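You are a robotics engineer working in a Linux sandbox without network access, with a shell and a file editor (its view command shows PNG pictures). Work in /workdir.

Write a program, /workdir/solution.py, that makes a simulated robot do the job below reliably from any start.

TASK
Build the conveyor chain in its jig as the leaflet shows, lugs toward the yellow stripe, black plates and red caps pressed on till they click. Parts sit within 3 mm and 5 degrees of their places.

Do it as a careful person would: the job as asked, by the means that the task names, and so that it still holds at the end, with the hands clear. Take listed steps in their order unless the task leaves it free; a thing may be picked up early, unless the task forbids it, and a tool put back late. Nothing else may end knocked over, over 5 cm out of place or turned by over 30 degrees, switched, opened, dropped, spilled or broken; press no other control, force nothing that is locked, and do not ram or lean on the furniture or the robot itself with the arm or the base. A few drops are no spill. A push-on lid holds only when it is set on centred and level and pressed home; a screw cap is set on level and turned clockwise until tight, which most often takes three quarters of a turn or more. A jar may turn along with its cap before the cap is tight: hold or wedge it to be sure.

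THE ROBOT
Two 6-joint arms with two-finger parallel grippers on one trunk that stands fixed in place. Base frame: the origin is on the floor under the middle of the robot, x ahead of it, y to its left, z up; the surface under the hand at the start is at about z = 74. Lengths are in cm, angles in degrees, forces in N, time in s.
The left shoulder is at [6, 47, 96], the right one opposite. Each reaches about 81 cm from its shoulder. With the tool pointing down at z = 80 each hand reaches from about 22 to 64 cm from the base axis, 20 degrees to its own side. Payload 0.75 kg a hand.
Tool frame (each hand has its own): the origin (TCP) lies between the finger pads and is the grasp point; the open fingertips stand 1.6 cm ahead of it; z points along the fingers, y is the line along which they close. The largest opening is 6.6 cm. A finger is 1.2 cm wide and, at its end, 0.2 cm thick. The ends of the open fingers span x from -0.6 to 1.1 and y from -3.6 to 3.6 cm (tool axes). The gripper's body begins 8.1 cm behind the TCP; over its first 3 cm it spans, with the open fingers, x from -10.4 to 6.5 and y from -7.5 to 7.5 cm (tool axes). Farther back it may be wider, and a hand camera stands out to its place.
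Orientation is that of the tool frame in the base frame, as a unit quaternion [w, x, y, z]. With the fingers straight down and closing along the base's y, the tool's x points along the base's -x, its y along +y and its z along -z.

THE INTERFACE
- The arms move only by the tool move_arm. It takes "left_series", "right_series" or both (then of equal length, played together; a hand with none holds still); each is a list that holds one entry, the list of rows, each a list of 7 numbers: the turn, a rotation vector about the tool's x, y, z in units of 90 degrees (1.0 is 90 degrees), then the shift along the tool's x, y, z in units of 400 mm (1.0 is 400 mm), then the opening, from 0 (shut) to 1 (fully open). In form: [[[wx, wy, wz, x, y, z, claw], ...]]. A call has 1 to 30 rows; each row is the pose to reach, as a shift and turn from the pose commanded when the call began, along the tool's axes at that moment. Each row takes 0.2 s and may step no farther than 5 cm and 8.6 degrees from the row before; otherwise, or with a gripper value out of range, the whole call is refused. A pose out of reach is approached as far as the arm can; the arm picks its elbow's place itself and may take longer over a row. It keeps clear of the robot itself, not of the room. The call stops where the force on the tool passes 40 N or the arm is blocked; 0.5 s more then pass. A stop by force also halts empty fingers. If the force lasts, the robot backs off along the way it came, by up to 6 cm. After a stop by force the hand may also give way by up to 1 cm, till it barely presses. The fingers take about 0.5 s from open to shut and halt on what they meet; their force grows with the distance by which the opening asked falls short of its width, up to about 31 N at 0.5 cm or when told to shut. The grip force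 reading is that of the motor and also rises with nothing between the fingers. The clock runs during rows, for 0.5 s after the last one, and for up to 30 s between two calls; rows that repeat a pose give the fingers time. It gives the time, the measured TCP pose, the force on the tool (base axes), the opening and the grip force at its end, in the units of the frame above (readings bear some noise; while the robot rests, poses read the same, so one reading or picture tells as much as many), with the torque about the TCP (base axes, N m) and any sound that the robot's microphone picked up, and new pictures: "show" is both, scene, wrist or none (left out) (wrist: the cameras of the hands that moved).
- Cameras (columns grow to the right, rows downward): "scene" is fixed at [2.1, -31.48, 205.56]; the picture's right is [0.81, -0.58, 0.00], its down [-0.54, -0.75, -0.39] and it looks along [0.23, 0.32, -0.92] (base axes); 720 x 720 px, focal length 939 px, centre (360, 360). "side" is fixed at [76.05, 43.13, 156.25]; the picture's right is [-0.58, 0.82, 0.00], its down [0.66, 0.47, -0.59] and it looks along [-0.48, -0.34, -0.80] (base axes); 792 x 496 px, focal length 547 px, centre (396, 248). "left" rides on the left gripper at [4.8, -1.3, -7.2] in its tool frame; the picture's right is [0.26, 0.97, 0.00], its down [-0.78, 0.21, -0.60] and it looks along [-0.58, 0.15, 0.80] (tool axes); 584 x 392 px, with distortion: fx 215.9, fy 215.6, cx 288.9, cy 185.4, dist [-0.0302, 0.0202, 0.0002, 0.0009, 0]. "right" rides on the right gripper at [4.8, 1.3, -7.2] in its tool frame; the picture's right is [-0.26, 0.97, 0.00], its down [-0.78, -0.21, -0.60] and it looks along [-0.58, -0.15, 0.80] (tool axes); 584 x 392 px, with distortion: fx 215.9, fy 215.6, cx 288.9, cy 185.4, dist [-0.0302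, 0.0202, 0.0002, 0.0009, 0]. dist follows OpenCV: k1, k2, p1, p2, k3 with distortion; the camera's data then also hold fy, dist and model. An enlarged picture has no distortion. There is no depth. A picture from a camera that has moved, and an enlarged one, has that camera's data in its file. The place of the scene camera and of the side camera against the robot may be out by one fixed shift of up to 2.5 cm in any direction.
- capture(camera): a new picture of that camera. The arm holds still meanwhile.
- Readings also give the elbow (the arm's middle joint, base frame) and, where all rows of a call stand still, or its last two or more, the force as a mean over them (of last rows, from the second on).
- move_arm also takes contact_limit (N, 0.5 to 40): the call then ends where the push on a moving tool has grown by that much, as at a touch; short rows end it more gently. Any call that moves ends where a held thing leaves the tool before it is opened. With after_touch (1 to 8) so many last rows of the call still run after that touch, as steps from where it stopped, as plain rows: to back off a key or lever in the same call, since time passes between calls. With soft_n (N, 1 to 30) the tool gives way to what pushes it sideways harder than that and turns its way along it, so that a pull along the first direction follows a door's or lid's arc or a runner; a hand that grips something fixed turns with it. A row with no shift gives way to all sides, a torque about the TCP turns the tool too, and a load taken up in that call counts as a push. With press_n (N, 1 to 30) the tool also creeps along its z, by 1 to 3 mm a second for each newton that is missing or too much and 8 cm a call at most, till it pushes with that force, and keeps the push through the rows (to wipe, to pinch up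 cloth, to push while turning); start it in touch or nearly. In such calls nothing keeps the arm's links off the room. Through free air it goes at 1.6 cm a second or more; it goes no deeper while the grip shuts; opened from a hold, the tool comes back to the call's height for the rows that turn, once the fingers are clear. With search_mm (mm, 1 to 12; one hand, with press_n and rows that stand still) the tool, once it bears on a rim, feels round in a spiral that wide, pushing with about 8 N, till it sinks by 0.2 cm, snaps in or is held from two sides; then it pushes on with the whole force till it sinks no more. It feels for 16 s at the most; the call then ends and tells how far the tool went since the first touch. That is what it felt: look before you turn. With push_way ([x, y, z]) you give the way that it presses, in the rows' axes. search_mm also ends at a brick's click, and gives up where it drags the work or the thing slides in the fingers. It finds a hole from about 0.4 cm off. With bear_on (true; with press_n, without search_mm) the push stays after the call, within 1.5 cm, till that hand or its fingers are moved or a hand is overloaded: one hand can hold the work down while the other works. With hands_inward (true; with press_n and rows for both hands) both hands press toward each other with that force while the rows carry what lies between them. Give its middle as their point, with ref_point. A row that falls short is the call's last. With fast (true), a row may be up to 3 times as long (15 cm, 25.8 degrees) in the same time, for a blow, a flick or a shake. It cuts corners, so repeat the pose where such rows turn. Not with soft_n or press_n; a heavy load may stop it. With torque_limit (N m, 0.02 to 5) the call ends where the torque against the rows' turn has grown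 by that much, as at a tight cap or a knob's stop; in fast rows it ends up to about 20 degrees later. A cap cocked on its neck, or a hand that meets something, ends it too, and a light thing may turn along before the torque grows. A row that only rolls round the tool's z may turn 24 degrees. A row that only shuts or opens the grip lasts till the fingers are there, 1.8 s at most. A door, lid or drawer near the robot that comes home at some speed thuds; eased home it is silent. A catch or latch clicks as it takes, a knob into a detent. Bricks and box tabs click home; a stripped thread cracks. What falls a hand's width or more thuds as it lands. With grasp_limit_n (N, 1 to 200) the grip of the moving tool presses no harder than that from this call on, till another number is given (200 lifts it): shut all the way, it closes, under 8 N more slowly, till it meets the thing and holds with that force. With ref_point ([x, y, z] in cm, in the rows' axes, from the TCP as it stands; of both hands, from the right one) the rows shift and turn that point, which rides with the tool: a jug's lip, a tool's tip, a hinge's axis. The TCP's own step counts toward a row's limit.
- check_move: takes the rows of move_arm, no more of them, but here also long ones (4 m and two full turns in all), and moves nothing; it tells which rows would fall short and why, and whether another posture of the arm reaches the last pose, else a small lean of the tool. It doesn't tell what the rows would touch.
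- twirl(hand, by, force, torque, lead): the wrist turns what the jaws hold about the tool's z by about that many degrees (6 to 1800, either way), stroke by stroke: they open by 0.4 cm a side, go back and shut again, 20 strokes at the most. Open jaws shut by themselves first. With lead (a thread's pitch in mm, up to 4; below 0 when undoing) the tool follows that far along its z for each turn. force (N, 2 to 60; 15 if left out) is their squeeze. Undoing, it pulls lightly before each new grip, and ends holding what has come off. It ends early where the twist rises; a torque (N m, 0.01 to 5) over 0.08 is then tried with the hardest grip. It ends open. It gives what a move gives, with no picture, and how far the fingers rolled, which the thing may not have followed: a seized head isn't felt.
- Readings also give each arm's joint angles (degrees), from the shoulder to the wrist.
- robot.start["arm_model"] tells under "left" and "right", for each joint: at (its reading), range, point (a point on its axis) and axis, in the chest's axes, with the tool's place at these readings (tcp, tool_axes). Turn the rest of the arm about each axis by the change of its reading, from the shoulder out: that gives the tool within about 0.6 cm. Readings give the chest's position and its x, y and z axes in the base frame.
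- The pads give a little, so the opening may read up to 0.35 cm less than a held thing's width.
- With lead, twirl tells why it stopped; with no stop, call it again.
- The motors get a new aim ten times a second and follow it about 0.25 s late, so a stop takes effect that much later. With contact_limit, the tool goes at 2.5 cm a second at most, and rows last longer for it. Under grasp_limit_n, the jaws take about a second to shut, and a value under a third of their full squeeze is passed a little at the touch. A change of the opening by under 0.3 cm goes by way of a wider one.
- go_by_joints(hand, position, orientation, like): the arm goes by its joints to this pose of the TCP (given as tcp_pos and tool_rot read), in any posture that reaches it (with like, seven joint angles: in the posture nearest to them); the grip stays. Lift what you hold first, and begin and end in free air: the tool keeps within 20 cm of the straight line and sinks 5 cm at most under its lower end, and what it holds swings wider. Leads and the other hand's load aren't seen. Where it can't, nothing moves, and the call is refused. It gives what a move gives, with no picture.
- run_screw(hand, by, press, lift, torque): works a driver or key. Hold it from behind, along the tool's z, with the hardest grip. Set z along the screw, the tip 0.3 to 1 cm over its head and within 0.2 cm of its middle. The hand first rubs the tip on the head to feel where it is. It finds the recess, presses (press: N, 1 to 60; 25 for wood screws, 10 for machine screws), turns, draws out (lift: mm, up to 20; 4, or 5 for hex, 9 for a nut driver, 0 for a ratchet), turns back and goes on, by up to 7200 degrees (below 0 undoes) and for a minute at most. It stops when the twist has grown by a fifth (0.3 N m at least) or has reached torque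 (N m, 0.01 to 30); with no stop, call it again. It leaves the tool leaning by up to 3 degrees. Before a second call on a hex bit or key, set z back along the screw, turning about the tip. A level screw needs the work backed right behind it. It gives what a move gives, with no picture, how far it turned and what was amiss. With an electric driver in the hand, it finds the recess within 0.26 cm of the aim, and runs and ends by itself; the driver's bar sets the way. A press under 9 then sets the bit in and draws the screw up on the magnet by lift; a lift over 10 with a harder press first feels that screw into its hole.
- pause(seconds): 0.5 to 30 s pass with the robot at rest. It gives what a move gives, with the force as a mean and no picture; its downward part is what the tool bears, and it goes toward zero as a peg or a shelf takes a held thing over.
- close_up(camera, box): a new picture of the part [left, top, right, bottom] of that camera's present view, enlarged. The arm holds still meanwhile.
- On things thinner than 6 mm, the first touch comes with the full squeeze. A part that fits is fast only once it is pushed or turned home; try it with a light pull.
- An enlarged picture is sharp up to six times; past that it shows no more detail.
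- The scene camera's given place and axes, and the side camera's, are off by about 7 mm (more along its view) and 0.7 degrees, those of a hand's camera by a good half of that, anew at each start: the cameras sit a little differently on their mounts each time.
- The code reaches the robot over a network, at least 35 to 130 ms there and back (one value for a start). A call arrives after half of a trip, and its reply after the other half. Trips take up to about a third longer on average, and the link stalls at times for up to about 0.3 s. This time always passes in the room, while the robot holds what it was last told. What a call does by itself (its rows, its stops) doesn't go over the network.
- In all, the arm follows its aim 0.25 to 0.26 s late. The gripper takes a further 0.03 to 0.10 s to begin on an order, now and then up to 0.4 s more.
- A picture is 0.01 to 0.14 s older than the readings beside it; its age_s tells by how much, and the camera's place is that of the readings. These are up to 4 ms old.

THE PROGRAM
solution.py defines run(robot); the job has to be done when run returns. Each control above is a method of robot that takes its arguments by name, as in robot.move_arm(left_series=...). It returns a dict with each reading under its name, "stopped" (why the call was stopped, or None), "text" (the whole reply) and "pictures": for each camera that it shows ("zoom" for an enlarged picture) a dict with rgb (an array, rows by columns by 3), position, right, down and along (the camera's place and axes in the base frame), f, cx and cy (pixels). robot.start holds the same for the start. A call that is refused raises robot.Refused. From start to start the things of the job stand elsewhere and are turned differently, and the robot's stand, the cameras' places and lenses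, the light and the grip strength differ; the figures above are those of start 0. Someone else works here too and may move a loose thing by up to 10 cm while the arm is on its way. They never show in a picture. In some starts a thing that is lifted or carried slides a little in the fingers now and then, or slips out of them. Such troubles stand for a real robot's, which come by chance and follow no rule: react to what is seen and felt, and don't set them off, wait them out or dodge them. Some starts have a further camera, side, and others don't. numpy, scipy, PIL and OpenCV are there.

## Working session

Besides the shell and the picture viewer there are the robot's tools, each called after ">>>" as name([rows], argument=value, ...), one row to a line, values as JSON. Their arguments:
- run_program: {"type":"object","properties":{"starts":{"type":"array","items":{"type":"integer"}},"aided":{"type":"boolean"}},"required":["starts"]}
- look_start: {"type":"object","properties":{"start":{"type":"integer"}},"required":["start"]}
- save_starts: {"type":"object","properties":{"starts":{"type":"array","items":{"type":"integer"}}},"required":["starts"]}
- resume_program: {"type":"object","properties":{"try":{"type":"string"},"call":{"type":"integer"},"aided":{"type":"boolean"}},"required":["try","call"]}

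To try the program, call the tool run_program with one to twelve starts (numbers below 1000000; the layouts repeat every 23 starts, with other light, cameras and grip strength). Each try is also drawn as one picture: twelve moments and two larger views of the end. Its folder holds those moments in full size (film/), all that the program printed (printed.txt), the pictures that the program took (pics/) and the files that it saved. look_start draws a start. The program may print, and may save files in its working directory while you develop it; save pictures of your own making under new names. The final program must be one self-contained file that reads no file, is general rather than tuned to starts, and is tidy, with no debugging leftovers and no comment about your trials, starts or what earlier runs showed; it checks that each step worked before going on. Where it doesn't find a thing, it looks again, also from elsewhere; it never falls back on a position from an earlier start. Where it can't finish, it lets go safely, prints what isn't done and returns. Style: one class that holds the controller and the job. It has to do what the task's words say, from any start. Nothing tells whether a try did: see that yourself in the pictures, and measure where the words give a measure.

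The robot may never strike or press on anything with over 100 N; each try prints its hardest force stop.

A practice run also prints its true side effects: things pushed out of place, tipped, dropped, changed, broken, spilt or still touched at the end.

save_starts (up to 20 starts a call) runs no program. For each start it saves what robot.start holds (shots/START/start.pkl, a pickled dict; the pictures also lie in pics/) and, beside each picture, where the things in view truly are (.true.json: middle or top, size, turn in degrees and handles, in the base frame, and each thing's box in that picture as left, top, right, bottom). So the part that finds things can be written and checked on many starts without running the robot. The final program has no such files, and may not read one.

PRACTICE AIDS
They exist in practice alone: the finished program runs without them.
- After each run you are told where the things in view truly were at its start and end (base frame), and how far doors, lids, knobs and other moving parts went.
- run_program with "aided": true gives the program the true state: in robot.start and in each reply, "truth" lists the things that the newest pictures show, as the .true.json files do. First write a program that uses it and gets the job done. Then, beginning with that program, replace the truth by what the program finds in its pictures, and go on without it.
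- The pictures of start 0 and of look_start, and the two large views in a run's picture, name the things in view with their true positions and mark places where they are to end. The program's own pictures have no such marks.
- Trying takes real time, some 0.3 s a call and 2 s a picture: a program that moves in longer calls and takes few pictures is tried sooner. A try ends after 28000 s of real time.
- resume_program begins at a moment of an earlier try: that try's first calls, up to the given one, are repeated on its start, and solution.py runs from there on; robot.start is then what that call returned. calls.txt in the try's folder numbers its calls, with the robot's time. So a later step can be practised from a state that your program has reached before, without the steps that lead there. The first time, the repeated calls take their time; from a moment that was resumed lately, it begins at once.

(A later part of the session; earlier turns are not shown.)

>>> run_program(starts=[147,154,164,168,171,172,173,175,179,180,166,167], aided=true)

```text
start 147: the program ran to its end; ended at 1299 s after 844 calls; force stops 0; side effects: none; picture: runs/034_start147/film.png
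truly, at the start (base frame, cm): pin link middle [21.0, 23.7, 76.1], turned 110.0 degrees; lug plate middle [37.2, -19.3, 76.4], turned -90.0 degrees; pin link middle [48.0, 27.8, 76.1], turned -128.0 degrees; lug plate middle [47.5, -2.8, 75.0], turned -14.0 degrees; bush link middle [27.7, 45.9, 75.2], turned -131.0 degrees; bush link middle [27.5, 24.2, 75.2], turned -71.0 degrees; bush link middle [20.5, 38.0, 75.2], turned -72.0 degrees; white chain roller middle [26.3, 3.7, 74.8], turned -109.0 degrees; white chain roller middle [46.2, 6.4, 74.8], turned 8.0 degrees; white chain roller middle [26.6, -33.4, 74.8], turned 9.0 degrees; white chain roller middle [48.8, 16.5, 74.8], turned 18.0 degrees; white chain roller middle [27.2, 10.9, 74.8], turned -121.0 degrees; white chain roller middle [36.1, -32.3, 74.8], turned 179.0 degrees; red pin cap middle [21.9, -19.8, 74.6], turned 177.0 degrees; red pin cap middle [44.7, -10.9, 74.6], turned -132.0 degrees; red pin cap middle [42.3, -28.7, 74.6], turned 1.0 degrees
truly, at the end (base frame, cm): pin link middle [37.2, 4.6, 77.7], turned -90.0 degrees; lug plate middle [37.7, 4.6, 79.4], turned -90.0 degrees; pin link middle [37.2, 14.7, 77.7], turned -90.0 degrees; lug plate middle [37.7, 14.7, 79.4], turned -90.0 degrees; bush link middle [37.2, 19.8, 77.2], turned -90.0 degrees; bush link middle [37.2, 9.6, 77.2], turned 90.0 degrees; bush link middle [37.2, -0.5, 77.2], turned 90.0 degrees; white chain roller middle [37.2, 12.2, 77.2], turned -38.0 degrees; white chain roller middle [37.2, 7.1, 77.2], turned 18.0 degrees; white chain roller middle [37.2, -3.1, 77.2], turned -120.0 degrees; white chain roller middle [37.2, 22.4, 77.2], turned 148.0 degrees; white chain roller middle [37.2, 17.3, 77.2], turned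 -130.0 degrees; white chain roller middle [37.2, 2.0, 77.2], turned 11.0 degrees; red pin cap middle [37.2, 2.0, 79.5], turned 71.0 degrees; red pin cap middle [37.2, 12.2, 79.5], turned -179.0 degrees; red pin cap middle [37.2, 7.1, 79.5], turned 131.0 degrees
Recovering: the roller was lost from sight.
Recovering: the lug plate has slid in the fingers.
Recovering: the lug plate has turned in the fingers.
Recovering: the lug plate slipped out of the fingers.
built 20 calls 844 sim 1299 real 2210 cpu 254

start 154: the program ran to its end; ended at 1252 s after 816 calls; force stops 0; side effects: none; picture: runs/034_start154/film.png
truly, at the start (base frame, cm): pin link middle [27.7, 5.6, 76.1], turned -32.0 degrees; lug plate middle [43.6, -18.5, 75.4], turned -5.0 degrees; pin link middle [50.8, 20.6, 76.1], turned 84.0 degrees; lug plate middle [54.8, -16.0, 76.4], turned -83.0 degrees; bush link middle [32.3, 52.1, 75.2], turned -82.0 degrees; bush link middle [24.9, 24.1, 75.2], turned -117.0 degrees; bush link middle [30.8, 36.4, 75.2], turned -88.0 degrees; white chain roller middle [34.7, 15.4, 74.8], turned 141.0 degrees; white chain roller middle [35.9, -17.6, 74.8], turned -29.0 degrees; white chain roller middle [48.6, 4.6, 74.8], turned -91.0 degrees; white chain roller middle [31.9, 27.4, 74.8], turned 140.0 degrees; white chain roller middle [43.9, -31.1, 74.8], turned 71.0 degrees; white chain roller middle [33.9, -32.7, 74.8], turned 0.0 degrees; red pin cap middle [30.9, -7.3, 74.6], turned 140.0 degrees; red pin cap middle [30.7, -1.3, 74.6], turned -96.0 degrees; red pin cap middle [48.6, 13.4, 74.6], turned -10.0 degrees
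truly, at the end (base frame, cm): pin link middle [42.2, 4.6, 77.7], turned 90.0 degrees; lug plate middle [42.7, 14.7, 79.4], turned -90.0 degrees; pin link middle [42.2, 14.8, 77.7], turned -90.0 degrees; lug plate middle [42.7, 4.6, 79.4], turned -90.0 degrees; bush link middle [42.2, -0.5, 77.2], turned 90.0 degrees; bush link middle [42.2, 9.7, 77.2], turned 90.0 degrees; bush link middle [42.2, 19.8, 77.2], turned -90.0 degrees; white chain roller middle [42.2, 17.3, 77.2], turned 11.0 degrees; white chain roller middle [42.2, 7.1, 77.2], turned 60.0 degrees; white chain roller middle [42.2, 12.2, 77.2], turned -60.0 degrees; white chain roller middle [42.2, 22.3, 77.2], turned -129.0 degrees; white chain roller middle [42.2, 2.0, 77.2], turned -158.0 degrees; white chain roller middle [42.2, -3.1, 77.2], turned -108.0 degrees; red pin cap middle [42.2, 7.1, 79.5], turned -170.0 degrees; red pin cap middle [42.2, 12.2, 79.5], turned -86.0 degrees; red pin cap middle [42.2, 17.3, 79.5], turned -99.0 degrees
Recovering: the fingers did not get down to the black plate.
Recovering: the fingers did not get down to the black plate.
built 20 calls 816 sim 1252 real 2046 cpu 215

start 164: the program ran to its end; ended at 1193 s after 785 calls; force stops 0; side effects: none; picture: runs/034_start164/film.png
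truly, at the start (base frame, cm): pin link middle [56.7, 9.9, 76.1], turned -137.0 degrees; lug plate middle [72.3, -22.3, 75.0], turned -66.0 degrees; pin link middle [31.2, -21.0, 76.1], turned 85.0 degrees; lug plate middle [55.6, -26.5, 76.4], turned -86.0 degrees; bush link middle [36.3, 45.7, 75.2], turned -103.0 degrees; bush link middle [38.6, 32.8, 75.2], turned -81.0 degrees; bush link middle [30.6, 30.6, 75.2], turned -56.0 degrees; white chain roller middle [35.1, 10.5, 74.8], turned 49.0 degrees; white chain roller middle [39.8, -0.5, 74.8], turned 117.0 degrees; white chain roller middle [32.0, -1.3, 74.8], turned -8.0 degrees; white chain roller middle [57.6, 20.2, 74.8], turned 44.0 degrees; white chain roller middle [39.8, -19.3, 74.8], turned 74.0 degrees; white chain roller middle [29.2, 8.8, 74.8], turned 174.0 degrees; red pin cap middle [37.8, -30.7, 74.6], turned -89.0 degrees; red pin cap middle [31.8, -5.7, 74.6], turned 72.0 degrees; red pin cap middle [43.8, -39.7, 74.6], turned 108.0 degrees
truly, at the end (base frame, cm): pin link middle [47.2, 9.7, 77.7], turned -90.0 degrees; lug plate middle [47.7, -0.4, 79.4], turned -90.0 degrees; pin link middle [47.2, -0.4, 77.7], turned -90.0 degrees; lug plate middle [47.7, 9.8, 79.4], turned -90.0 degrees; bush link middle [47.2, 14.8, 77.2], turned 90.0 degrees; bush link middle [47.2, 4.7, 77.2], turned 90.0 degrees; bush link middle [47.2, -5.5, 77.2], turned 90.0 degrees; white chain roller middle [47.2, 17.4, 77.2], turned 59.0 degrees; white chain roller middle [47.2, -3.0, 77.2], turned 108.0 degrees; white chain roller middle [47.1, 2.1, 77.2], turned 24.0 degrees; white chain roller middle [47.2, 7.2, 77.2], turned 15.0 degrees; white chain roller middle [47.2, -8.0, 77.2], turned -34.0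 degrees; white chain roller middle [47.2, 12.3, 77.2], turned -136.0 degrees; red pin cap middle [47.2, 2.1, 79.5], turned 62.0 degrees; red pin cap middle [47.2, 12.3, 79.5], turned 82.0 degrees; red pin cap middle [47.2, -3.0, 79.5], turned -21.0 degrees
Recovering: the bush link was lost from sight.
built 20 calls 785 sim 1193 real 1869 cpu 204

start 168: the program ran to its end; ended at 1307 s after 878 calls; force stops 1, the hardest at 43 N; side effects: none; picture: runs/034_start168/film.png
truly, at the start (base frame, cm): pin link middle [30.3, 14.5, 76.1], turned 58.0 degrees; lug plate middle [41.7, -23.2, 76.4], turned -86.0 degrees; pin link middle [55.1, 2.2, 76.1], turned 111.0 degrees; lug plate middle [48.4, -13.1, 75.0], turned -21.0 degrees; bush link middle [31.7, 50.4, 75.2], turned -116.0 degrees; bush link middle [33.4, 40.7, 75.2], turned -102.0 degrees; bush link middle [24.5, 28.0, 75.2], turned -73.0 degrees; white chain roller middle [26.3, -8.9, 74.8], turned -173.0 degrees; white chain roller middle [34.0, 0.3, 74.8], turned 39.0 degrees; white chain roller middle [55.1, 10.1, 74.8], turned -110.0 degrees; white chain roller middle [51.2, 25.8, 74.8], turned -23.0 degrees; white chain roller middle [36.0, -5.1, 74.8], turned -76.0 degrees; white chain roller middle [28.5, -3.2, 74.8], turned 64.0 degrees; red pin cap middle [24.1, -32.8, 74.6], turned -17.0 degrees; red pin cap middle [49.1, 6.7, 74.6], turned 84.0 degrees; red pin cap middle [49.5, 0.4, 74.6], turned 36.0 degrees
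truly, at the end (base frame, cm): pin link middle [42.2, 14.7, 77.7], turned -90.0 degrees; lug plate middle [42.7, 14.7, 79.4], turned -90.0 degrees; pin link middle [42.2, 4.6, 77.7], turned -90.0 degrees; lug plate middle [42.7, 4.6, 79.4], turned -90.0 degrees; bush link middle [42.2, 19.8, 77.2], turned -90.0 degrees; bush link middle [42.2, 9.6, 77.2], turned 90.0 degrees; bush link middle [42.2, -0.5, 77.2], turned 90.0 degrees; white chain roller middle [42.2, -3.0, 77.2], turned 77.0 degrees; white chain roller middle [42.2, 17.3, 77.2], turned 131.0 degrees; white chain roller middle [42.2, 7.1, 77.2], turned -141.0 degrees; white chain roller middle [42.2, 22.4, 77.2], turned -173.0 degrees; white chain roller middle [42.2, 2.1, 77.2], turned -45.0 degrees; white chain roller middle [42.2, 12.2, 77.2], turned 79.0 degrees; red pin cap middle [42.2, 2.0, 79.5], turned 154.0 degrees; red pin cap middle [42.2, 17.3, 79.5], turned 113.0 degrees; red pin cap middle [42.2, 12.2, 79.5], turned 108.0 degrees
Recovering: stopped in row 1 (left hand): the force on the tool passed its limit at 43 N (the readings are from after the stop); the commanded pose is now the measured one.
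built 20 calls 878 sim 1307 real 2015 cpu 192

start 171: the program ran to its end; ended at 1173 s after 776 calls; force stops 0; side effects: none; picture: runs/034_start171/film.png
truly, at the start (base frame, cm): pin link middle [58.3, 30.5, 76.1], turned 169.0 degrees; lug plate middle [39.8, -17.4, 76.4], turned -89.0 degrees; pin link middle [42.0, 1.9, 76.1], turned 87.0 degrees; lug plate middle [52.6, -17.3, 75.4], turned 179.0 degrees; bush link middle [36.8, 52.1, 75.2], turned -83.0 degrees; bush link middle [37.4, 32.7, 75.2], turned -99.0 degrees; bush link middle [30.3, 35.2, 75.2], turned -104.0 degrees; white chain roller middle [31.3, 7.0, 74.8], turned 157.0 degrees; white chain roller middle [40.6, -30.0, 74.8], turned -48.0 degrees; white chain roller middle [39.3, 15.6, 74.8], turned -98.0 degrees; white chain roller middle [39.3, 24.1, 74.8], turned -6.0 degrees; white chain roller middle [60.5, 23.2, 74.8], turned -74.0 degrees; white chain roller middle [56.2, 7.0, 74.8], turned 115.0 degrees; red pin cap middle [30.0, 16.6, 74.6], turned -48.0 degrees; red pin cap middle [40.1, 19.9, 74.6], turned 100.0 degrees; red pin cap middle [41.3, 10.2, 74.6], turned -178.0 degrees
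truly, at the end (base frame, cm): pin link middle [47.2, 19.7, 77.7], turned 90.0 degrees; lug plate middle [47.7, 19.7, 79.4], turned -90.0 degrees; pin link middle [47.2, 9.6, 77.7], turned 90.0 degrees; lug plate middle [47.7, 9.6, 79.4], turned -90.0 degrees; bush link middle [47.2, 24.8, 77.2], turned -90.0 degrees; bush link middle [47.2, 14.7, 77.2], turned 90.0 degrees; bush link middle [47.2, 4.5, 77.2], turned 90.0 degrees; white chain roller middle [47.2, 17.2, 77.2], turned -91.0 degrees; white chain roller middle [47.2, 2.0, 77.2], turned 84.0 degrees; white chain roller middle [47.2, 22.3, 77.2], turned -90.0 degrees; white chain roller middle [47.2, 27.3, 77.2], turned 125.0 degrees; white chain roller middle [47.2, 12.1, 77.2], turned -84.0 degrees; white chain roller middle [47.2, 7.0, 77.2], turned 126.0 degrees; red pin cap middle [47.2, 17.2, 79.5], turned -155.0 degrees; red pin cap middle [47.2, 22.3, 79.5], turned -28.0 degrees; red pin cap middle [47.2, 12.1, 79.5], turned -167.0 degrees
built 20 calls 776 sim 1173 real 1838 cpu 177

start 172: the program ran to its end; ended at 1256 s after 821 calls; force stops 0; side effects: none; picture: runs/034_start172/film.png
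truly, at the start (base frame, cm): pin link middle [53.4, 23.5, 76.1], turned 34.0 degrees; lug plate middle [51.7, -24.3, 76.4], turned -97.0 degrees; pin link middle [36.0, -18.2, 76.1], turned -37.0 degrees; lug plate middle [64.2, -25.9, 75.4], turned -27.0 degrees; bush link middle [31.6, 47.3, 75.2], turned -101.0 degrees; bush link middle [31.5, 23.3, 75.2], turned -104.0 degrees; bush link middle [24.1, 39.3, 75.2], turned -82.0 degrees; white chain roller middle [32.2, -25.9, 74.8], turned -145.0 degrees; white chain roller middle [51.2, -15.1, 74.8], turned -121.0 degrees; white chain roller middle [25.8, 2.6, 74.8], turned 166.0 degrees; white chain roller middle [31.8, -4.0, 74.8], turned 89.0 degrees; white chain roller middle [32.8, -33.4, 74.8], turned 12.0 degrees; white chain roller middle [27.2, 8.5, 74.8], turned -127.0 degrees; red pin cap middle [51.4, 1.4, 74.6], turned 24.0 degrees; red pin cap middle [56.8, -7.0, 74.6], turned 62.0 degrees; red pin cap middle [46.4, -38.5, 74.6], turned 0.0 degrees
truly, at the end (base frame, cm): pin link middle [42.2, 9.7, 77.7], turned 90.0 degrees; lug plate middle [42.7, 9.7, 79.4], turned -90.0 degrees; pin link middle [42.2, -0.4, 77.7], turned 90.0 degrees; lug plate middle [42.7, -0.4, 79.4], turned -90.0 degrees; bush link middle [42.2, 14.8, 77.2], turned 90.0 degrees; bush link middle [42.2, -5.5, 77.2], turned 90.0 degrees; bush link middle [42.2, 4.6, 77.2], turned 90.0 degrees; white chain roller middle [42.2, 2.1, 77.2], turned -15.0 degrees; white chain roller middle [42.2, -8.0, 77.2], turned -46.0 degrees; white chain roller middle [42.2, 12.3, 77.2], turned -105.0 degrees; white chain roller middle [42.2, 7.1, 77.2], turned 121.0 degrees; white chain roller middle [42.2, -3.0, 77.2], turned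 -100.0 degrees; white chain roller middle [42.2, 17.3, 77.2], turned 113.0 degrees; red pin cap middle [42.2, 12.3, 79.5], turned 113.0 degrees; red pin cap middle [42.2, 7.2, 79.5], turned 70.0 degrees; red pin cap middle [42.2, -3.0, 79.5], turned -91.0 degrees
Recovering: the roller was lost from sight.
Recovering: stopped in row 8 (right hand): the held thing left the tool; the commanded pose is now the measured one.
built 20 calls 821 sim 1256 real 1976 cpu 253

start 173: the program ran to its end; ended at 1242 s after 838 calls; force stops 0; side effects: none; picture: runs/034_start173/film.png
truly, at the start (base frame, cm): pin link middle [24.8, 37.4, 76.1], turned -19.0 degrees; lug plate middle [40.2, -13.1, 75.2], turned 22.0 degrees; pin link middle [29.4, -5.0, 76.1], turned -30.0 degrees; lug plate middle [49.7, -19.4, 76.4], turned -93.0 degrees; bush link middle [34.3, 51.3, 75.2], turned -98.0 degrees; bush link middle [31.8, 29.1, 75.2], turned -76.0 degrees; bush link middle [25.8, 46.1, 75.2], turned -105.0 degrees; white chain roller middle [53.5, 6.8, 74.8], turned -52.0 degrees; white chain roller middle [49.7, 15.1, 74.8], turned -108.0 degrees; white chain roller middle [30.9, 4.8, 74.8], turned -42.0 degrees; white chain roller middle [66.2, -14.2, 74.8], turned 23.0 degrees; white chain roller middle [32.9, 13.8, 74.8], turned -22.0 degrees; white chain roller middle [33.0, -16.6, 74.8], turned 5.0 degrees; red pin cap middle [29.3, -30.1, 74.6], turned 166.0 degrees; red pin cap middle [41.8, -31.3, 74.6], turned -169.0 degrees; red pin cap middle [48.3, 1.1, 74.6], turned -104.0 degrees
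truly, at the end (base frame, cm): pin link middle [42.2, 4.6, 77.7], turned 90.0 degrees; lug plate middle [42.7, 14.7, 79.4], turned -90.0 degrees; pin link middle [42.2, 14.7, 77.7], turned 90.0 degrees; lug plate middle [42.7, 4.5, 79.4], turned -90.0 degrees; bush link middle [42.2, -0.5, 77.2], turned 90.0 degrees; bush link middle [42.2, 9.6, 77.2], turned 90.0 degrees; bush link middle [42.2, 19.8, 77.2], turned -90.0 degrees; white chain roller middle [42.2, 7.1, 77.2], turned 0.0 degrees; white chain roller middle [42.2, 17.3, 77.2], turned -156.0 degrees; white chain roller middle [42.2, 12.1, 77.2], turned -33.0 degrees; white chain roller middle [42.2, -3.1, 77.2], turned 76.0 degrees; white chain roller middle [42.2, 22.4, 77.2], turned -13.0 degrees; white chain roller middle [42.2, 2.0, 77.2], turned -85.0 degrees; red pin cap middle [42.2, 7.1, 79.5], turned -65.0 degrees; red pin cap middle [42.2, 2.0, 79.5], turned -50.0 degrees; red pin cap middle [42.2, 17.3, 79.5], turned -52.0 degrees
Recovering: the fingers missed the bush link.
built 20 calls 838 sim 1242 real 2037 cpu 239

start 175: the program ran to its end; ended at 2192 s after 1500 calls; force stops 0; side effects: none; picture: runs/034_start175/film.png
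truly, at the start (base frame, cm): pin link middle [38.2, 20.7, 76.1], turned 38.0 degrees; lug plate middle [44.5, -20.5, 75.4], turned -62.0 degrees; pin link middle [59.8, 6.6, 76.1], turned -125.0 degrees; lug plate middle [55.0, -23.3, 76.4], turned -103.0 degrees; bush link middle [38.6, 42.2, 75.2], turned -104.0 degrees; bush link middle [38.5, 30.7, 75.2], turned -103.0 degrees; bush link middle [30.4, 35.3, 75.2], turned -62.0 degrees; white chain roller middle [30.2, 3.7, 74.8], turned -25.0 degrees; white chain roller middle [29.7, 23.3, 74.8], turned 11.0 degrees; white chain roller middle [32.6, -14.5, 74.8], turned 160.0 degrees; white chain roller middle [59.6, -10.1, 74.8], turned 82.0 degrees; white chain roller middle [37.2, 0.2, 74.8], turned 58.0 degrees; white chain roller middle [30.1, -28.7, 74.8], turned -129.0 degrees; red pin cap middle [60.3, -1.5, 74.6], turned 41.0 degrees; red pin cap middle [40.0, -5.2, 74.6], turned 65.0 degrees; red pin cap middle [51.8, -13.6, 74.6], turned 114.0 degrees
truly, at the end (base frame, cm): pin link middle [47.2, 9.7, 77.7], turned -90.0 degrees; lug plate middle [44.5, -20.5, 75.4], turned -62.0 degrees; pin link middle [47.2, -0.4, 77.7], turned -90.0 degrees; lug plate middle [55.0, -23.3, 76.4], turned -103.0 degrees; bush link middle [47.2, 14.8, 77.2], turned 90.0 degrees; bush link middle [47.2, 4.7, 77.2], turned 90.0 degrees; bush link middle [47.2, -5.5, 77.2], turned 91.0 degrees; white chain roller middle [47.2, 12.3, 77.2], turned -51.0 degrees; white chain roller middle [47.2, 17.4, 77.2], turned -115.0 degrees; white chain roller middle [47.2, 2.2, 77.2], turned 73.0 degrees; white chain roller middle [47.2, -3.0, 78.8], turned 93.0 degrees; white chain roller middle [47.2, 7.2, 77.2],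 turned 71.0 degrees; white chain roller middle [47.1, -3.0, 77.2], turned 89.0 degrees; red pin cap middle [60.3, -1.5, 74.6], turned 41.0 degrees; red pin cap middle [40.0, -5.2, 74.6], turned 65.0 degrees; red pin cap middle [51.8, -13.6, 74.6], turned 114.0 degrees
Recovering: the roller did not go on.
Recovering: the roller was lost from sight.
arm, rise + across + fall)
    ~~~~~~~~~~~^^^^^^^^^^^^^^^^^^^^^^^^^^^
  File "solution.py", line 934, in follow
    self.drive(arm, commands, pace)
    ~~~~~~~~~~^^^^^^^^^^^^^^^^^^^^^
  File "solution.py", line 920, in drive
    self.send(arm, aims[first:first + 23])
    ~~~~~~~~~^^^^^^^^^^^^^^^^^^^^^^^^^^^^^
  File "solution.py", line 1776, in _send
    LOG.append(dict(what='move', n=STATE['n'], side=arm.side, q0=q0, q=arm.joints, c=c, rows=len(aims), lag=arm.lag.copy(), who=who(), tool=true_tool(arm), F=r.get(arm.side + '_wrist_force'), t=STATE['t'], J=np.array(r[arm.side + '_joint angles'])[[0, 1, 3, 4, 5, 6]]))
                                                                                                                                                                                                                         ~^^^^^^^^^^^^^^^^^^^^^^^^^^^^
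KeyError: 'left_joint angles'

built 9 calls 1501 sim 2192 real 3401 cpu 791

start 179: the program ran to its end; ended at 1213 s after 831 calls; force stops 0; side effects: none; picture: runs/034_start179/film.png
truly, at the start (base frame, cm): pin link middle [53.7, 16.8, 76.1], turned -67.0 degrees; lug plate middle [59.7, -21.2, 75.0], turned 82.0 degrees; pin link middle [54.5, 7.0, 76.1], turned 107.0 degrees; lug plate middle [36.3, -16.0, 75.2], turned -94.0 degrees; bush link middle [27.5, 50.1, 75.2], turned -115.0 degrees; bush link middle [25.7, 28.7, 75.2], turned -106.0 degrees; bush link middle [24.8, 39.9, 75.2], turned -59.0 degrees; white chain roller middle [28.5, 17.2, 74.8], turned 37.0 degrees; white chain roller middle [38.1, -29.1, 74.8], turned 134.0 degrees; white chain roller middle [28.0, -15.8, 74.8], turned 5.0 degrees; white chain roller middle [52.7, 26.3, 74.8], turned 92.0 degrees; white chain roller middle [35.1, 22.0, 74.8], turned -13.0 degrees; white chain roller middle [34.6, 11.8, 74.8], turned -83.0 degrees; red pin cap middle [24.4, 6.3, 74.6], turned 83.0 degrees; red pin cap middle [52.8, -8.9, 74.6], turned -63.0 degrees; red pin cap middle [48.4, -8.1, 74.6], turned -48.0 degrees
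truly, at the end (base frame, cm): pin link middle [42.2, 14.7, 77.7], turned -90.0 degrees; lug plate middle [42.7, 14.7, 79.4], turned -90.0 degrees; pin link middle [42.2, 4.6, 77.7], turned 90.0 degrees; lug plate middle [42.7, 4.6, 79.4], turned -90.0 degrees; bush link middle [42.2, 19.8, 77.2], turned -90.0 degrees; bush link middle [42.2, -0.5, 77.2], turned 90.0 degrees; bush link middle [42.2, 9.6, 77.2], turned 90.0 degrees; white chain roller middle [42.2, 12.2, 77.2], turned -94.0 degrees; white chain roller middle [42.2, -3.1, 77.2], turned -77.0 degrees; white chain roller middle [42.2, 2.0, 77.2], turned -128.0 degrees; white chain roller middle [42.2, 22.4, 77.2], turned -140.0 degrees; white chain roller middle [42.2, 17.3, 77.2], turned -150.0 degrees; white chain roller middle [42.2, 7.1, 77.2], turned -96.0 degrees; red pin cap middle [42.2, 17.3, 79.5], turned 137.0 degrees; red pin cap middle [42.2, 2.0, 79.5], turned -46.0 degrees; red pin cap middle [42.2, 7.1, 79.5], turned -101.0 degrees
built 20 calls 831 sim 1213 real 1884 cpu 196

start 180: the program ran to its end; ended at 1284 s after 848 calls; force stops 0; side effects: none; picture: runs/034_start180/film.png
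truly, at the start (base frame, cm): pin link middle [29.7, 25.8, 76.1], turned -126.0 degrees; lug plate middle [54.3, -24.2, 76.4], turned -89.0 degrees; pin link middle [33.8, -1.7, 76.1], turned 120.0 degrees; lug plate middle [61.8, -24.1, 76.4], turned -92.0 degrees; bush link middle [37.0, 41.7, 75.2], turned -94.0 degrees; bush link middle [37.0, 24.0, 75.2], turned -97.0 degrees; bush link middle [28.2, 35.3, 75.2], turned -86.0 degrees; white chain roller middle [42.3, -19.2, 74.8], turned 88.0 degrees; white chain roller middle [57.4, 10.8, 74.8], turned 105.0 degrees; white chain roller middle [27.0, -9.1, 74.8], turned -58.0 degrees; white chain roller middle [55.6, -6.4, 74.8], turned 67.0 degrees; white chain roller middle [34.7, 11.4, 74.8], turned 171.0 degrees; white chain roller middle [39.1, -31.1, 74.8], turned 46.0 degrees; red pin cap middle [29.0, 8.1, 74.6], turned -153.0 degrees; red pin cap middle [28.1, 1.3, 74.6], turned 86.0 degrees; red pin cap middle [35.8, -22.0, 74.6], turned 82.0 degrees
truly, at the end (base frame, cm): pin link middle [47.2, 9.7, 77.7], turned 90.0 degrees; lug plate middle [47.7, 9.7, 79.4], turned -90.0 degrees; pin link middle [47.2, -0.4, 77.7], turned 90.0 degrees; lug plate middle [47.7, -0.4, 79.4], turned -90.0 degrees; bush link middle [47.2, 14.8, 77.2], turned 90.0 degrees; bush link middle [47.2, -5.5, 77.2], turned 90.0 degrees; bush link middle [47.2, 4.6, 77.2], turned 90.0 degrees; white chain roller middle [47.1, 2.1, 77.2], turned 176.0 degrees; white chain roller middle [47.2, 12.3, 77.2], turned 53.0 degrees; white chain roller middle [47.1, 7.2, 77.2], turned -30.0 degrees; white chain roller middle [47.2, -8.1, 77.2], turned 35.0 degrees; white chain roller middle [47.2, 17.4, 77.2], turned -22.0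 degrees; white chain roller middle [47.2, -3.0, 77.2], turned -44.0 degrees; red pin cap middle [47.2, 12.3, 79.5], turned 76.0 degrees; red pin cap middle [47.2, 7.2, 79.5], turned 177.0 degrees; red pin cap middle [47.2, 2.1, 79.5], turned 169.0 degrees
Recovering: the bush link was lost from sight.
built 20 calls 848 sim 1284 real 1980 cpu 214

start 166: the program ran to its end; ended at 1158 s after 817 calls; force stops 0; side effects: none; picture: runs/034_start166/film.png
truly, at the start (base frame, cm): pin link middle [29.5, 25.0, 76.1], turned -94.0 degrees; lug plate middle [45.1, -24.8, 76.4], turned -77.0 degrees; pin link middle [24.0, 24.4, 76.1], turned -93.0 degrees; lug plate middle [30.8, -21.8, 75.0], turned -87.0 degrees; bush link middle [35.1, 51.7, 75.2], turned -74.0 degrees; bush link middle [30.6, 39.3, 75.2], turned -89.0 degrees; bush link middle [26.2, 43.6, 75.2], turned -87.0 degrees; white chain roller middle [30.7, -0.9, 74.8], turned -123.0 degrees; white chain roller middle [50.6, 6.0, 74.8], turned -72.0 degrees; white chain roller middle [34.6, 6.8, 74.8], turned 167.0 degrees; white chain roller middle [56.1, 16.2, 74.8], turned 31.0 degrees; white chain roller middle [51.4, -8.9, 74.8], turned -129.0 degrees; white chain roller middle [42.1, -13.4, 74.8], turned 77.0 degrees; red pin cap middle [53.0, -1.7, 74.6], turned 36.0 degrees; red pin cap middle [29.6, 6.8, 74.6], turned 50.0 degrees; red pin cap middle [23.0, -6.4, 74.6], turned 149.0 degrees
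truly, at the end (base frame, cm): pin link middle [42.2, 14.8, 77.7], turned 90.0 degrees; lug plate middle [42.7, 4.6, 79.4], turned -90.0 degrees; pin link middle [42.2, 4.6, 77.7], turned 90.0 degrees; lug plate middle [42.7, 14.7, 79.4], turned -90.0 degrees; bush link middle [42.2, 19.8, 77.2], turned -90.0 degrees; bush link middle [42.2, 9.7, 77.2], turned 90.0 degrees; bush link middle [42.2, -0.5, 77.2], turned 90.0 degrees; white chain roller middle [42.2, 12.2, 77.2], turned -90.0 degrees; white chain roller middle [42.1, 7.1, 77.2], turned -58.0 degrees; white chain roller middle [42.2, 22.4, 77.2], turned -1.0 degrees; white chain roller middle [42.2, 17.3, 77.2], turned -76.0 degrees; white chain roller middle [42.2, -3.1, 77.2], turned -116.0 degrees; white chain roller middle [42.1, 2.0, 77.2], turned 151.0 degrees; red pin cap middle [42.2, 2.0, 79.5], turned 8.0 degrees; red pin cap middle [42.2, 17.3, 79.5], turned 162.0 degrees; red pin cap middle [42.2, 7.1, 79.5], turned -78.0 degrees
Recovering: the black plate has slid in the fingers.
Recovering: the black plate slipped out of the fingers.
Recovering: the black plate has slid in the fingers.
built 20 calls 817 sim 1158 real 1763 cpu 143

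start 167: the program ran to its end; ended at 1333 s after 875 calls; force stops 0; side effects: none; picture: runs/034_start167/film.png
truly, at the start (base frame, cm): pin link middle [67.1, 45.0, 76.1], turned -152.0 degrees; lug plate middle [46.9, -20.2, 76.4], turned -75.0 degrees; pin link middle [30.4, 25.0, 76.1], turned -41.0 degrees; lug plate middle [60.0, -15.6, 75.3], turned -152.0 degrees; bush link middle [40.5, 52.7, 75.2], turned -126.0 degrees; bush link middle [39.6, 28.0, 75.2], turned -110.0 degrees; bush link middle [31.2, 39.6, 75.2], turned -107.0 degrees; white chain roller middle [33.8, -9.8, 74.8], turned -158.0 degrees; white chain roller middle [53.5, -29.5, 74.8], turned 52.0 degrees; white chain roller middle [60.3, -8.3, 74.8], turned 118.0 degrees; white chain roller middle [40.8, -6.8, 74.8], turned 76.0 degrees; white chain roller middle [59.3, 2.3, 74.8], turned 160.0 degrees; white chain roller middle [34.3, 12.3, 74.8], turned -66.0 degrees; red pin cap middle [28.1, -13.1, 74.6], turned -108.0 degrees; red pin cap middle [30.5, -25.7, 74.6], turned 60.0 degrees; red pin cap middle [53.4, -9.4, 74.6], turned -30.0 degrees
truly, at the end (base frame, cm): pin link middle [47.2, 4.6, 77.7], turned -90.0 degrees; lug plate middle [47.7, 14.7, 79.4], turned -90.0 degrees; pin link middle [47.2, 14.7, 77.7], turned 90.0 degrees; lug plate middle [47.7, 4.6, 79.4], turned -90.0 degrees; bush link middle [47.2, 19.8, 77.2], turned -90.0 degrees; bush link middle [47.2, -0.5, 77.2], turned 90.0 degrees; bush link middle [47.2, 9.6, 77.2], turned 90.0 degrees; white chain roller middle [47.2, 17.3, 77.2], turned 169.0 degrees; white chain roller middle [47.2, 2.0, 77.2], turned 139.0 degrees; white chain roller middle [47.1, 7.1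, 77.2], turned 119.0 degrees; white chain roller middle [47.2, 12.1, 77.2], turned 121.0 degrees; white chain roller middle [47.2, -3.0, 77.2], turned 147.0 degrees; white chain roller middle [47.2, 22.4, 77.2], turned -60.0 degrees; red pin cap middle [47.2, 12.2, 79.5], turned 1.0 degrees; red pin cap middle [47.2, 2.0, 79.5], turned -97.0 degrees; red pin cap middle [47.2, 7.1, 79.5], turned 13.0 degrees
built 20 calls 875 sim 1333 real 2100 cpu 209
```

```bash
cd /workdir; W=700 ./sq 034:175; grep -n -E "PLAN|TROUBLE|SEATED|ENTRY" runs/034_start175/log.txt | cut -d: -f2- | sed -n 18,48p | cut -c1-170
```

```text
start175: [2363042] | R3 r361 seat0.50 | R4 r395 seat0.42 seat0.42 r431 r454 e6 !524:R did not go on! seat0.14 seat0.22 r534 {852 found (46.29 -4.38 78.06 y73.9 t0.4)} r852 {1183 found (46.22 -4.37 78.07 y78.9 t0.9)} r1183 !1188:R was lost from sight! r1190
[253] PLAN roller [0] left cost 0.6 (26.65 20.79 74.00 y0.0 t0.0) tool (26.80 20.67 75.95 y-40.0 t8.0) w 2.86 4.46 True (44.67 15.99 76.40 y-85.5 t0.0)
[274] ENTRY roller [0] 2.4 0 h=2.04 <-0.0 -0.1 0.0 | -0.16 -0.09 1.64> 
[277] ENTRY roller [0] 1.9 0 h=1.59 <0.2 -0.1 0.0 | -0.08 -0.04 1.19> 
[284] SEATED roller [0] 0.71 132 
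[284] PLAN roller [1] left cost 0.6 (28.54 0.96 74.00 y0.0 t0.0) tool (28.36 1.02 75.95 y-20.0 t8.0) w 2.86 4.46 True (45.07 10.93 76.40 y-85.5 t0.0)
[306] ENTRY roller [1] 3.7 0 h=2.93 <-0.6 0.4 0.1 | -0.22 -0.33 2.53> 
[309] ENTRY roller [1] 2.4 0 h=1.99 <-0.0 -0.1 -0.2 | -0.05 -0.16 1.59> 
[314] ENTRY roller [1] 1.9 0 h=1.04 <0.1 -0.3 -0.3 | -0.01 -0.10 0.64> 
[321] SEATED roller [1] 0.72 123 
[321] PLAN roller [2] left cost 1.0 (35.70 -2.00 74.00 y-0.0 t0.0) tool (35.67 -1.81 75.95 y100.0 t8.0) w 2.86 4.46 True (45.47 5.87 76.40 y-85.5 t0.0)
[348] ENTRY roller [2] 3.7 0 h=2.88 <-0.6 0.4 -0.2 | -0.36 -0.15 2.48> 
[351] ENTRY roller [2] 2.4 0 h=1.97 <0.1 0.0 -0.2 | -0.16 -0.01 1.57> 
[354] ENTRY roller [2] 1.9 0 h=1.39 <-0.2 -0.1 -0.2 | -0.09 -0.03 0.99> 
[361] SEATED roller [2] 0.66 126 
[361] PLAN roller [3] right cost 1.9 (32.36 -16.88 74.00 y0.0 t0.0) tool (32.83 -17.27 75.97 y140.0 t24.0) w 2.86 4.46 True (45.87 0.80 76.40 y-85.5 t0.0)
[382] ENTRY roller [3] 3.7 0 h=2.66 <-0.4 -0.8 0.0 | 0.25 -0.33 2.26> 
[385] ENTRY roller [3] 2.4 0 h=1.94 <0.2 -0.2 -0.0 | 0.06 -0.14 1.54> 
[388] ENTRY roller [3] 1.9 0 h=1.43 <-0.9 -1.3 0.0 | 0.04 -0.04 1.03> 
[395] SEATED roller [3] 0.50 121 
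[395] PLAN roller [4] right cost 1.2 (30.91 -31.04 74.00 y-0.0 t0.0) tool (31.21 -30.78 75.98 y40.0 t16.0) w 2.86 4.46 True (46.26 -4.26 76.40 y-85.5 t0.0)
[413] ENTRY roller [4] 3.7 0 h=3.01 <0.2 -0.7 0.2 | 0.22 -0.13 2.61> 
[416] ENTRY roller [4] 2.4 0 h=1.93 <0.1 -0.3 -0.0 | 0.08 -0.08 1.53> 
[419] ENTRY roller [4] 1.9 0 h=1.54 <0.1 -0.4 -0.0 | 0.05 -0.06 1.14> 
[428] SEATED roller [4] 0.42 106 
[431] SEATED roller [4] 0.42 130 
[431] PLAN roller [4] right cost 1.5 (46.26 -4.21 76.51 y-105.2 t1.4) tool (46.07 -4.51 78.50 y54.7 t14.7) w 2.86 4.46 True (46.26 -4.26 76.40 y-85.5 t0.0)
[454] PLAN roller [4] right cost 2.4 (58.69 -10.37 74.00 y-0.0 t0.0) tool (58.22 -10.76 75.97 y40.0 t24.0) w 2.86 4.46 True (46.26 -4.26 76.40 y-85.5 t0.0)
[476] ENTRY roller [4] 3.7 0 h=2.92 <-0.5 -0.6 0.1 | 0.20 -0.29 2.52> 
[479] ENTRY roller [4] 2.4 0 h=1.98 <0.1 -0.1 -0.1 | 0.04 -0.16 1.58> 
[484] ENTRY roller [4] 1.9 0 h=1.94 <0.4 -0.2 -0.1 | -0.15 0.11 1.54> 
[491] ENTRY roller [4] 1.9 1 h=1.95 <0.2 0.0 0.0 | -0.14 0.10 1.55> 
```

```bash
cd /workdir; grep -E "fit jig" runs/034_start175/log.txt | awk '{n=substr($1,2)+0} n<110' | sed 's/  */ /g' | cut -c1-170; cat src/50_arm.py
```

```text
[9] fit jig find_jig<calibrate<prepare s=0.76 n=631 (46.14 3.61 75.23 y-85.5 t2.2) <-2.0 1.0 0.1 | 0.47 0.28 -0.77>
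[9] fit jig find_jig<calibrate<prepare s=0.76 n=631 (46.14 3.61 75.23 y-85.5 t2.3) <-0.0 0.1 -0.0 | 0.00 0.00 0.00>
[11] fit jig locate<look_at_jig<calibrate s=0.76 n=627 (45.71 3.00 76.20 y-85.9 t0.5) <0.4 0.2 -0.4 | 0.04 -0.33 0.20>
[13] fit jig locate<look_at_jig<calibrate s=0.64 n=293 (45.41 3.26 76.06 y-85.5 t0.2) <0.1 0.1 -0.0 | -0.25 -0.08 0.06>
[15] fit jig locate<look_at_jig<calibrate s=0.81 n=475 (46.36 3.07 75.97 y-85.7 t0.4) <-0.4 0.1 -0.2 | 0.69 -0.26 -0.03>
[17] fit jig locate<look_at_jig<calibrate s=0.68 n=381 (45.42 3.35 76.07 y-85.4 t0.6) <0.1 0.6 0.1 | -0.24 0.02 0.07>
[53] fit jig find_jig<calibrate<prepare s=0.81 n=639 (47.14 4.83 76.07 y-89.2 t0.4) <0.0 -0.4 -0.7 | 0.14 0.17 0.07>
[53] fit jig find_jig<calibrate<prepare s=0.81 n=639 (47.13 4.83 76.07 y-89.2 t0.4) <0.0 -0.0 0.0 | -0.00 -0.00 0.00>
[55] fit jig locate<look_at_jig<calibrate s=0.77 n=634 (45.98 2.85 76.03 y-85.5 t0.2) <-0.1 -0.2 -0.0 | 0.31 -0.49 0.03>
[57] fit jig locate<look_at_jig<calibrate s=0.79 n=291 (46.10 3.27 76.07 y-85.4 t0.4) <-0.2 0.3 0.1 | 0.44 -0.07 0.07>
[59] fit jig locate<look_at_jig<calibrate s=0.84 n=430 (45.33 3.35 75.96 y-85.5 t0.1) <-0.0 0.1 -0.0 | -0.34 0.01 -0.04>
[61] fit jig locate<look_at_jig<calibrate s=0.68 n=404 (45.48 3.40 76.01 y-85.5 t0.3) <0.0 0.3 -0.0 | -0.18 0.07 0.01>
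[95] fit jig locate<look_at_jig<insert s=0.67 n=506 (45.73 3.34 75.98 y-85.4 t0.2) <-0.1 0.2 0.1 | 0.06 0.01 -0.02>
[96] fit jig locate<watch_seat<insert s=0.65 n=283 (45.66 3.36 76.00 y-85.5 t0.1) <-0.1 0.1 0.0 | -0.01 0.02 -0.00>
[98] fit jig locate<watch_seat<line_up s=0.68 n=220 (45.71 3.34 75.99 y-85.5 t0.2) <-0.0 0.2 0.0 | 0.05 0.01 -0.01>
[101] fit jig locate<watch_seat<line_up s=0.70 n=182 (45.64 3.34 76.00 y-85.5 t0.0) <-0.0 0.0 0.0 | -0.03 0.00 -0.00>
[103] fit jig locate<watch_seat<line_up s=0.71 n=217 (45.66 3.34 75.99 y-85.5 t0.0) <-0.0 0.0 0.0 | -0.01 0.00 -0.01>
[106] fit jig locate<watch_seat<enter s=0.76 n=172 (45.67 3.33 76.00 y-85.5 t0.0) <0.0 0.0 0.0 | -0.00 -0.00 -0.00>
[108] fit jig locate<watch_seat<press_home s=0.77 n=157 (45.67 3.33 75.99 y-85.5 t0.0) <-0.0 0.0 0.0 | 0.01 -0.00 -0.01>
# ---------------------------------------------------------------- arm geometry

DOWN = np.diag([-1.0, 1.0, -1.0])
JOINT_AXES = np.eye(3)[[2, 1, 1, 2, 1, 2]]
JOINT_LIMITS = np.array([[-120, -12, 19, -120, 18, -168], [120, 78, 150, 120, 120, 168]])
JOINT_STIFFNESS = np.array([43.0, 265, 227, 10, 37, 10]) * 100 * np.pi / 180
JOINT_FRICTION = np.array([0.2, 0.87, 0.4, 0.28, 0.28, 0.28])
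JOINT_LAG = np.array([0.0, -0.75, 0.35, -0.15, -0.3, 0.0])

# How the fingers' true pose differs from the readings: joint offsets, an offset at the tool,
# a shift of the shoulder, and a rest that changes as the arm moves.
OFFSETS, AT_TOOL, AT_BASE, REST = slice(0, 6), slice(6, 12), slice(12, 15), slice(15, 21)
ERROR_SPREAD = np.r_[np.radians([3, 0.5, 0.6, 2, 2, 2.5]), np.radians([0.3] * 3), 0.08, 0.05, 0.15, 2.5, 2.5, 1.0,
                     np.radians([0.12] * 3), [0.07] * 3]


def read_tool(reply, side):
    return pose(reply[side + "_tcp_pos"], Rotation.from_quat(np.roll(reply[side + "_tool_rot"], -1)).as_matrix())


def new_arm(side, start):
    model = start["arm_model"][side]
    points = np.array([model["point"][k] for k in (1, 3, 5)] + [model["tcp"]])
    upper, fore, hand = norm(np.diff(points, axis=0), axis=1)
    arm = SimpleNamespace(side=side, sign=np.sign(points[0, 1]), shoulder=points[0] + start["chest position"],
                          lengths=(0, upper, fore, 0, hand, 0), aim=read_tool(start, side), lag=JOINT_LAG.copy(),
                          opening=FULL_OPENING, width=start[side + "_grip_width"], held=None,
                          errors=np.zeros(len(ERROR_SPREAD)), doubt=np.diag(ERROR_SPREAD ** 2), parked=False)
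    arm.errors[AT_TOOL][3] = 0.3
    arm.joints = joints_at(arm, arm.aim)
    arm.mount = inv(arm.aim) @ camera_of(start["pictures"][side])
    arm.eye = shifted(arm.mount, -arm.errors[AT_TOOL][3:])
    arm.view = new_picture(start["pictures"][side], arm.aim @ arm.mount)
    return arm


def tool_at(arm, joints):
    frame = pose(arm.shoulder)
    for axis, angle, length in zip(JOINT_AXES, np.radians(joints), arm.lengths):
        frame[:3, :3] = frame[:3, :3] @ turn(axis * angle)
        frame[:3, 3] += frame[:3, 2] * length
    return frame


def joints_at(arm, tools):
    """Joint angles in degrees for one or many tool poses. Out of reach the elbow is straight."""
    _, upper, fore, _, hand, _ = arm.lengths
    x, y, z = (tools[..., :3, 3] - hand * tools[..., :3, 2] - arm.shoulder).reshape(-1, 3).T
    waist = np.arctan2(y, x)
    elbow = np.arccos(np.clip((x * x + y * y + z * z - upper ** 2 - fore ** 2) / (2 * upper * fore), -1, 1))
    shoulder = np.arctan2(np.hypot(x, y), z) - np.arctan2(fore * np.sin(elbow), upper + fore * np.cos(elbow))
    forearm = Rotation.from_euler("ZY", np.c_[waist, shoulder + elbow]).as_matrix()
    wrist = (forearm.transpose(0, 2, 1) @ tools[..., :3, :3].reshape(-1, 3, 3)).transpose(1, 2, 0)
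    angles = np.c_[waist, shoulder, elbow, np.arctan2(wrist[1, 2], wrist[0, 2]),
                   np.arccos(np.clip(wrist[2, 2], -1, 1)), np.arctan2(wrist[2, 1], -wrist[2, 0])]
    return np.degrees(angles).reshape(*tools.shape[:-2], 6)


def true_tool(arm, errors=None):
    """Where the fingers are, by the joint readings and what is known of their errors."""
    errors = arm.errors if errors is None else errors
    tool = tool_at(arm, arm.joints + np.degrees(errors[OFFSETS])) @ nudged(np.eye(4), errors[AT_TOOL], np.zeros(3))
    return shifted(nudged(tool, errors[REST], tool[:3, 3]), errors[AT_BASE])


def joints_for(arm, tools):
    """The joint readings at which the fingers truly have these poses."""
    tools = np.array(tools)
    tools[..., :3, 3] -= arm.errors[AT_BASE] + arm.errors[REST][3:]
    tools[..., :3, :3] = turn(-arm.errors[REST][:3]) @ tools[..., :3, :3]
    tools = tools @ inv(nudged(np.eye(4), arm.errors[AT_TOOL], np.zeros(3)))
    return joints_at(arm, tools) - np.degrees(arm.errors[OFFSETS])


def error_rates(arm):
    """How the fingers turn and shift with each of the errors."""
    tool = true_tool(arm)
    return np.array([gap(true_tool(arm, arm.errors + step), tool) for step in np.eye(len(arm.errors)) * 1e-4]).T * 1e4


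def run_up(arm, back):
    """Degrees a cm for each joint in a descent that moves them all while the fingertips come from straight back."""
    rates = error_rates(arm)[:, OFFSETS]
    rates = rates[3:] + np.cross(rates[:3].T, true_tool(arm)[:3, 2] * FINGERTIP).T
    ways = np.radians([0.6, 0, 0.9, 0, 0, 1.0])
    ways[[1, 3, 4]] = np.linalg.solve(rates[:, [1, 3, 4]], -back - rates @ ways)
    return np.clip(np.degrees(ways), -5, 5)


def learn(arm, tool, information):
    """Kalman update of the errors from the fingers' pose as a picture gave it."""
    rates = error_rates(arm)
    before = rates @ arm.doubt @ rates.T
    gain = arm.doubt @ rates.T @ inv(before)
    for _ in range(3):
        arm.errors += gain @ gap(tool, true_tool(arm))
    arm.doubt -= gain @ (before - inv(inv(before) + information)) @ gain.T


def forget(arm, way):
    """Lets the local rest of the errors fade after the joints have gone that many degrees."""
    keep = np.ones(len(arm.errors))
    keep[REST] = np.exp(-(way + 0.5) / 30)
    arm.errors *= keep
    arm.doubt = arm.doubt * np.outer(keep, keep) + np.diag((1 - keep ** 2) * ERROR_SPREAD ** 2)


def realign(arm, lag):
    """Corrects the belief about the commanded pose, which a stop resets, if friction does not explain a lag."""
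    aim = tool_at(arm, joints_at(arm, arm.aim) - lag + JOINT_LAG)
    if norm(gap(aim, arm.aim) * [20, 20, 20, 1, 1, 1]) > 1:
        arm.aim = aim
    arm.lag = JOINT_LAG.copy()


def rows_for(arm, aims):
    steps = [inv(arm.aim) @ aim for aim in aims]
    return [np.r_[turn_of(step[:3, :3]) * 2 / np.pi, step[:3, 3] / 40, arm.opening / FULL_OPENING].tolist()
            for step in steps]


def line(start, goal):
    """Poses along the straight way from start to goal."""
    step = gap(goal, start)
    count = int(max(norm(step[3:]), np.degrees(norm(step[:3])) / 3)) + 1
    return [nudged(start, step * (k + 1) / count, start[:3, 3]) for k in range(count)]
```

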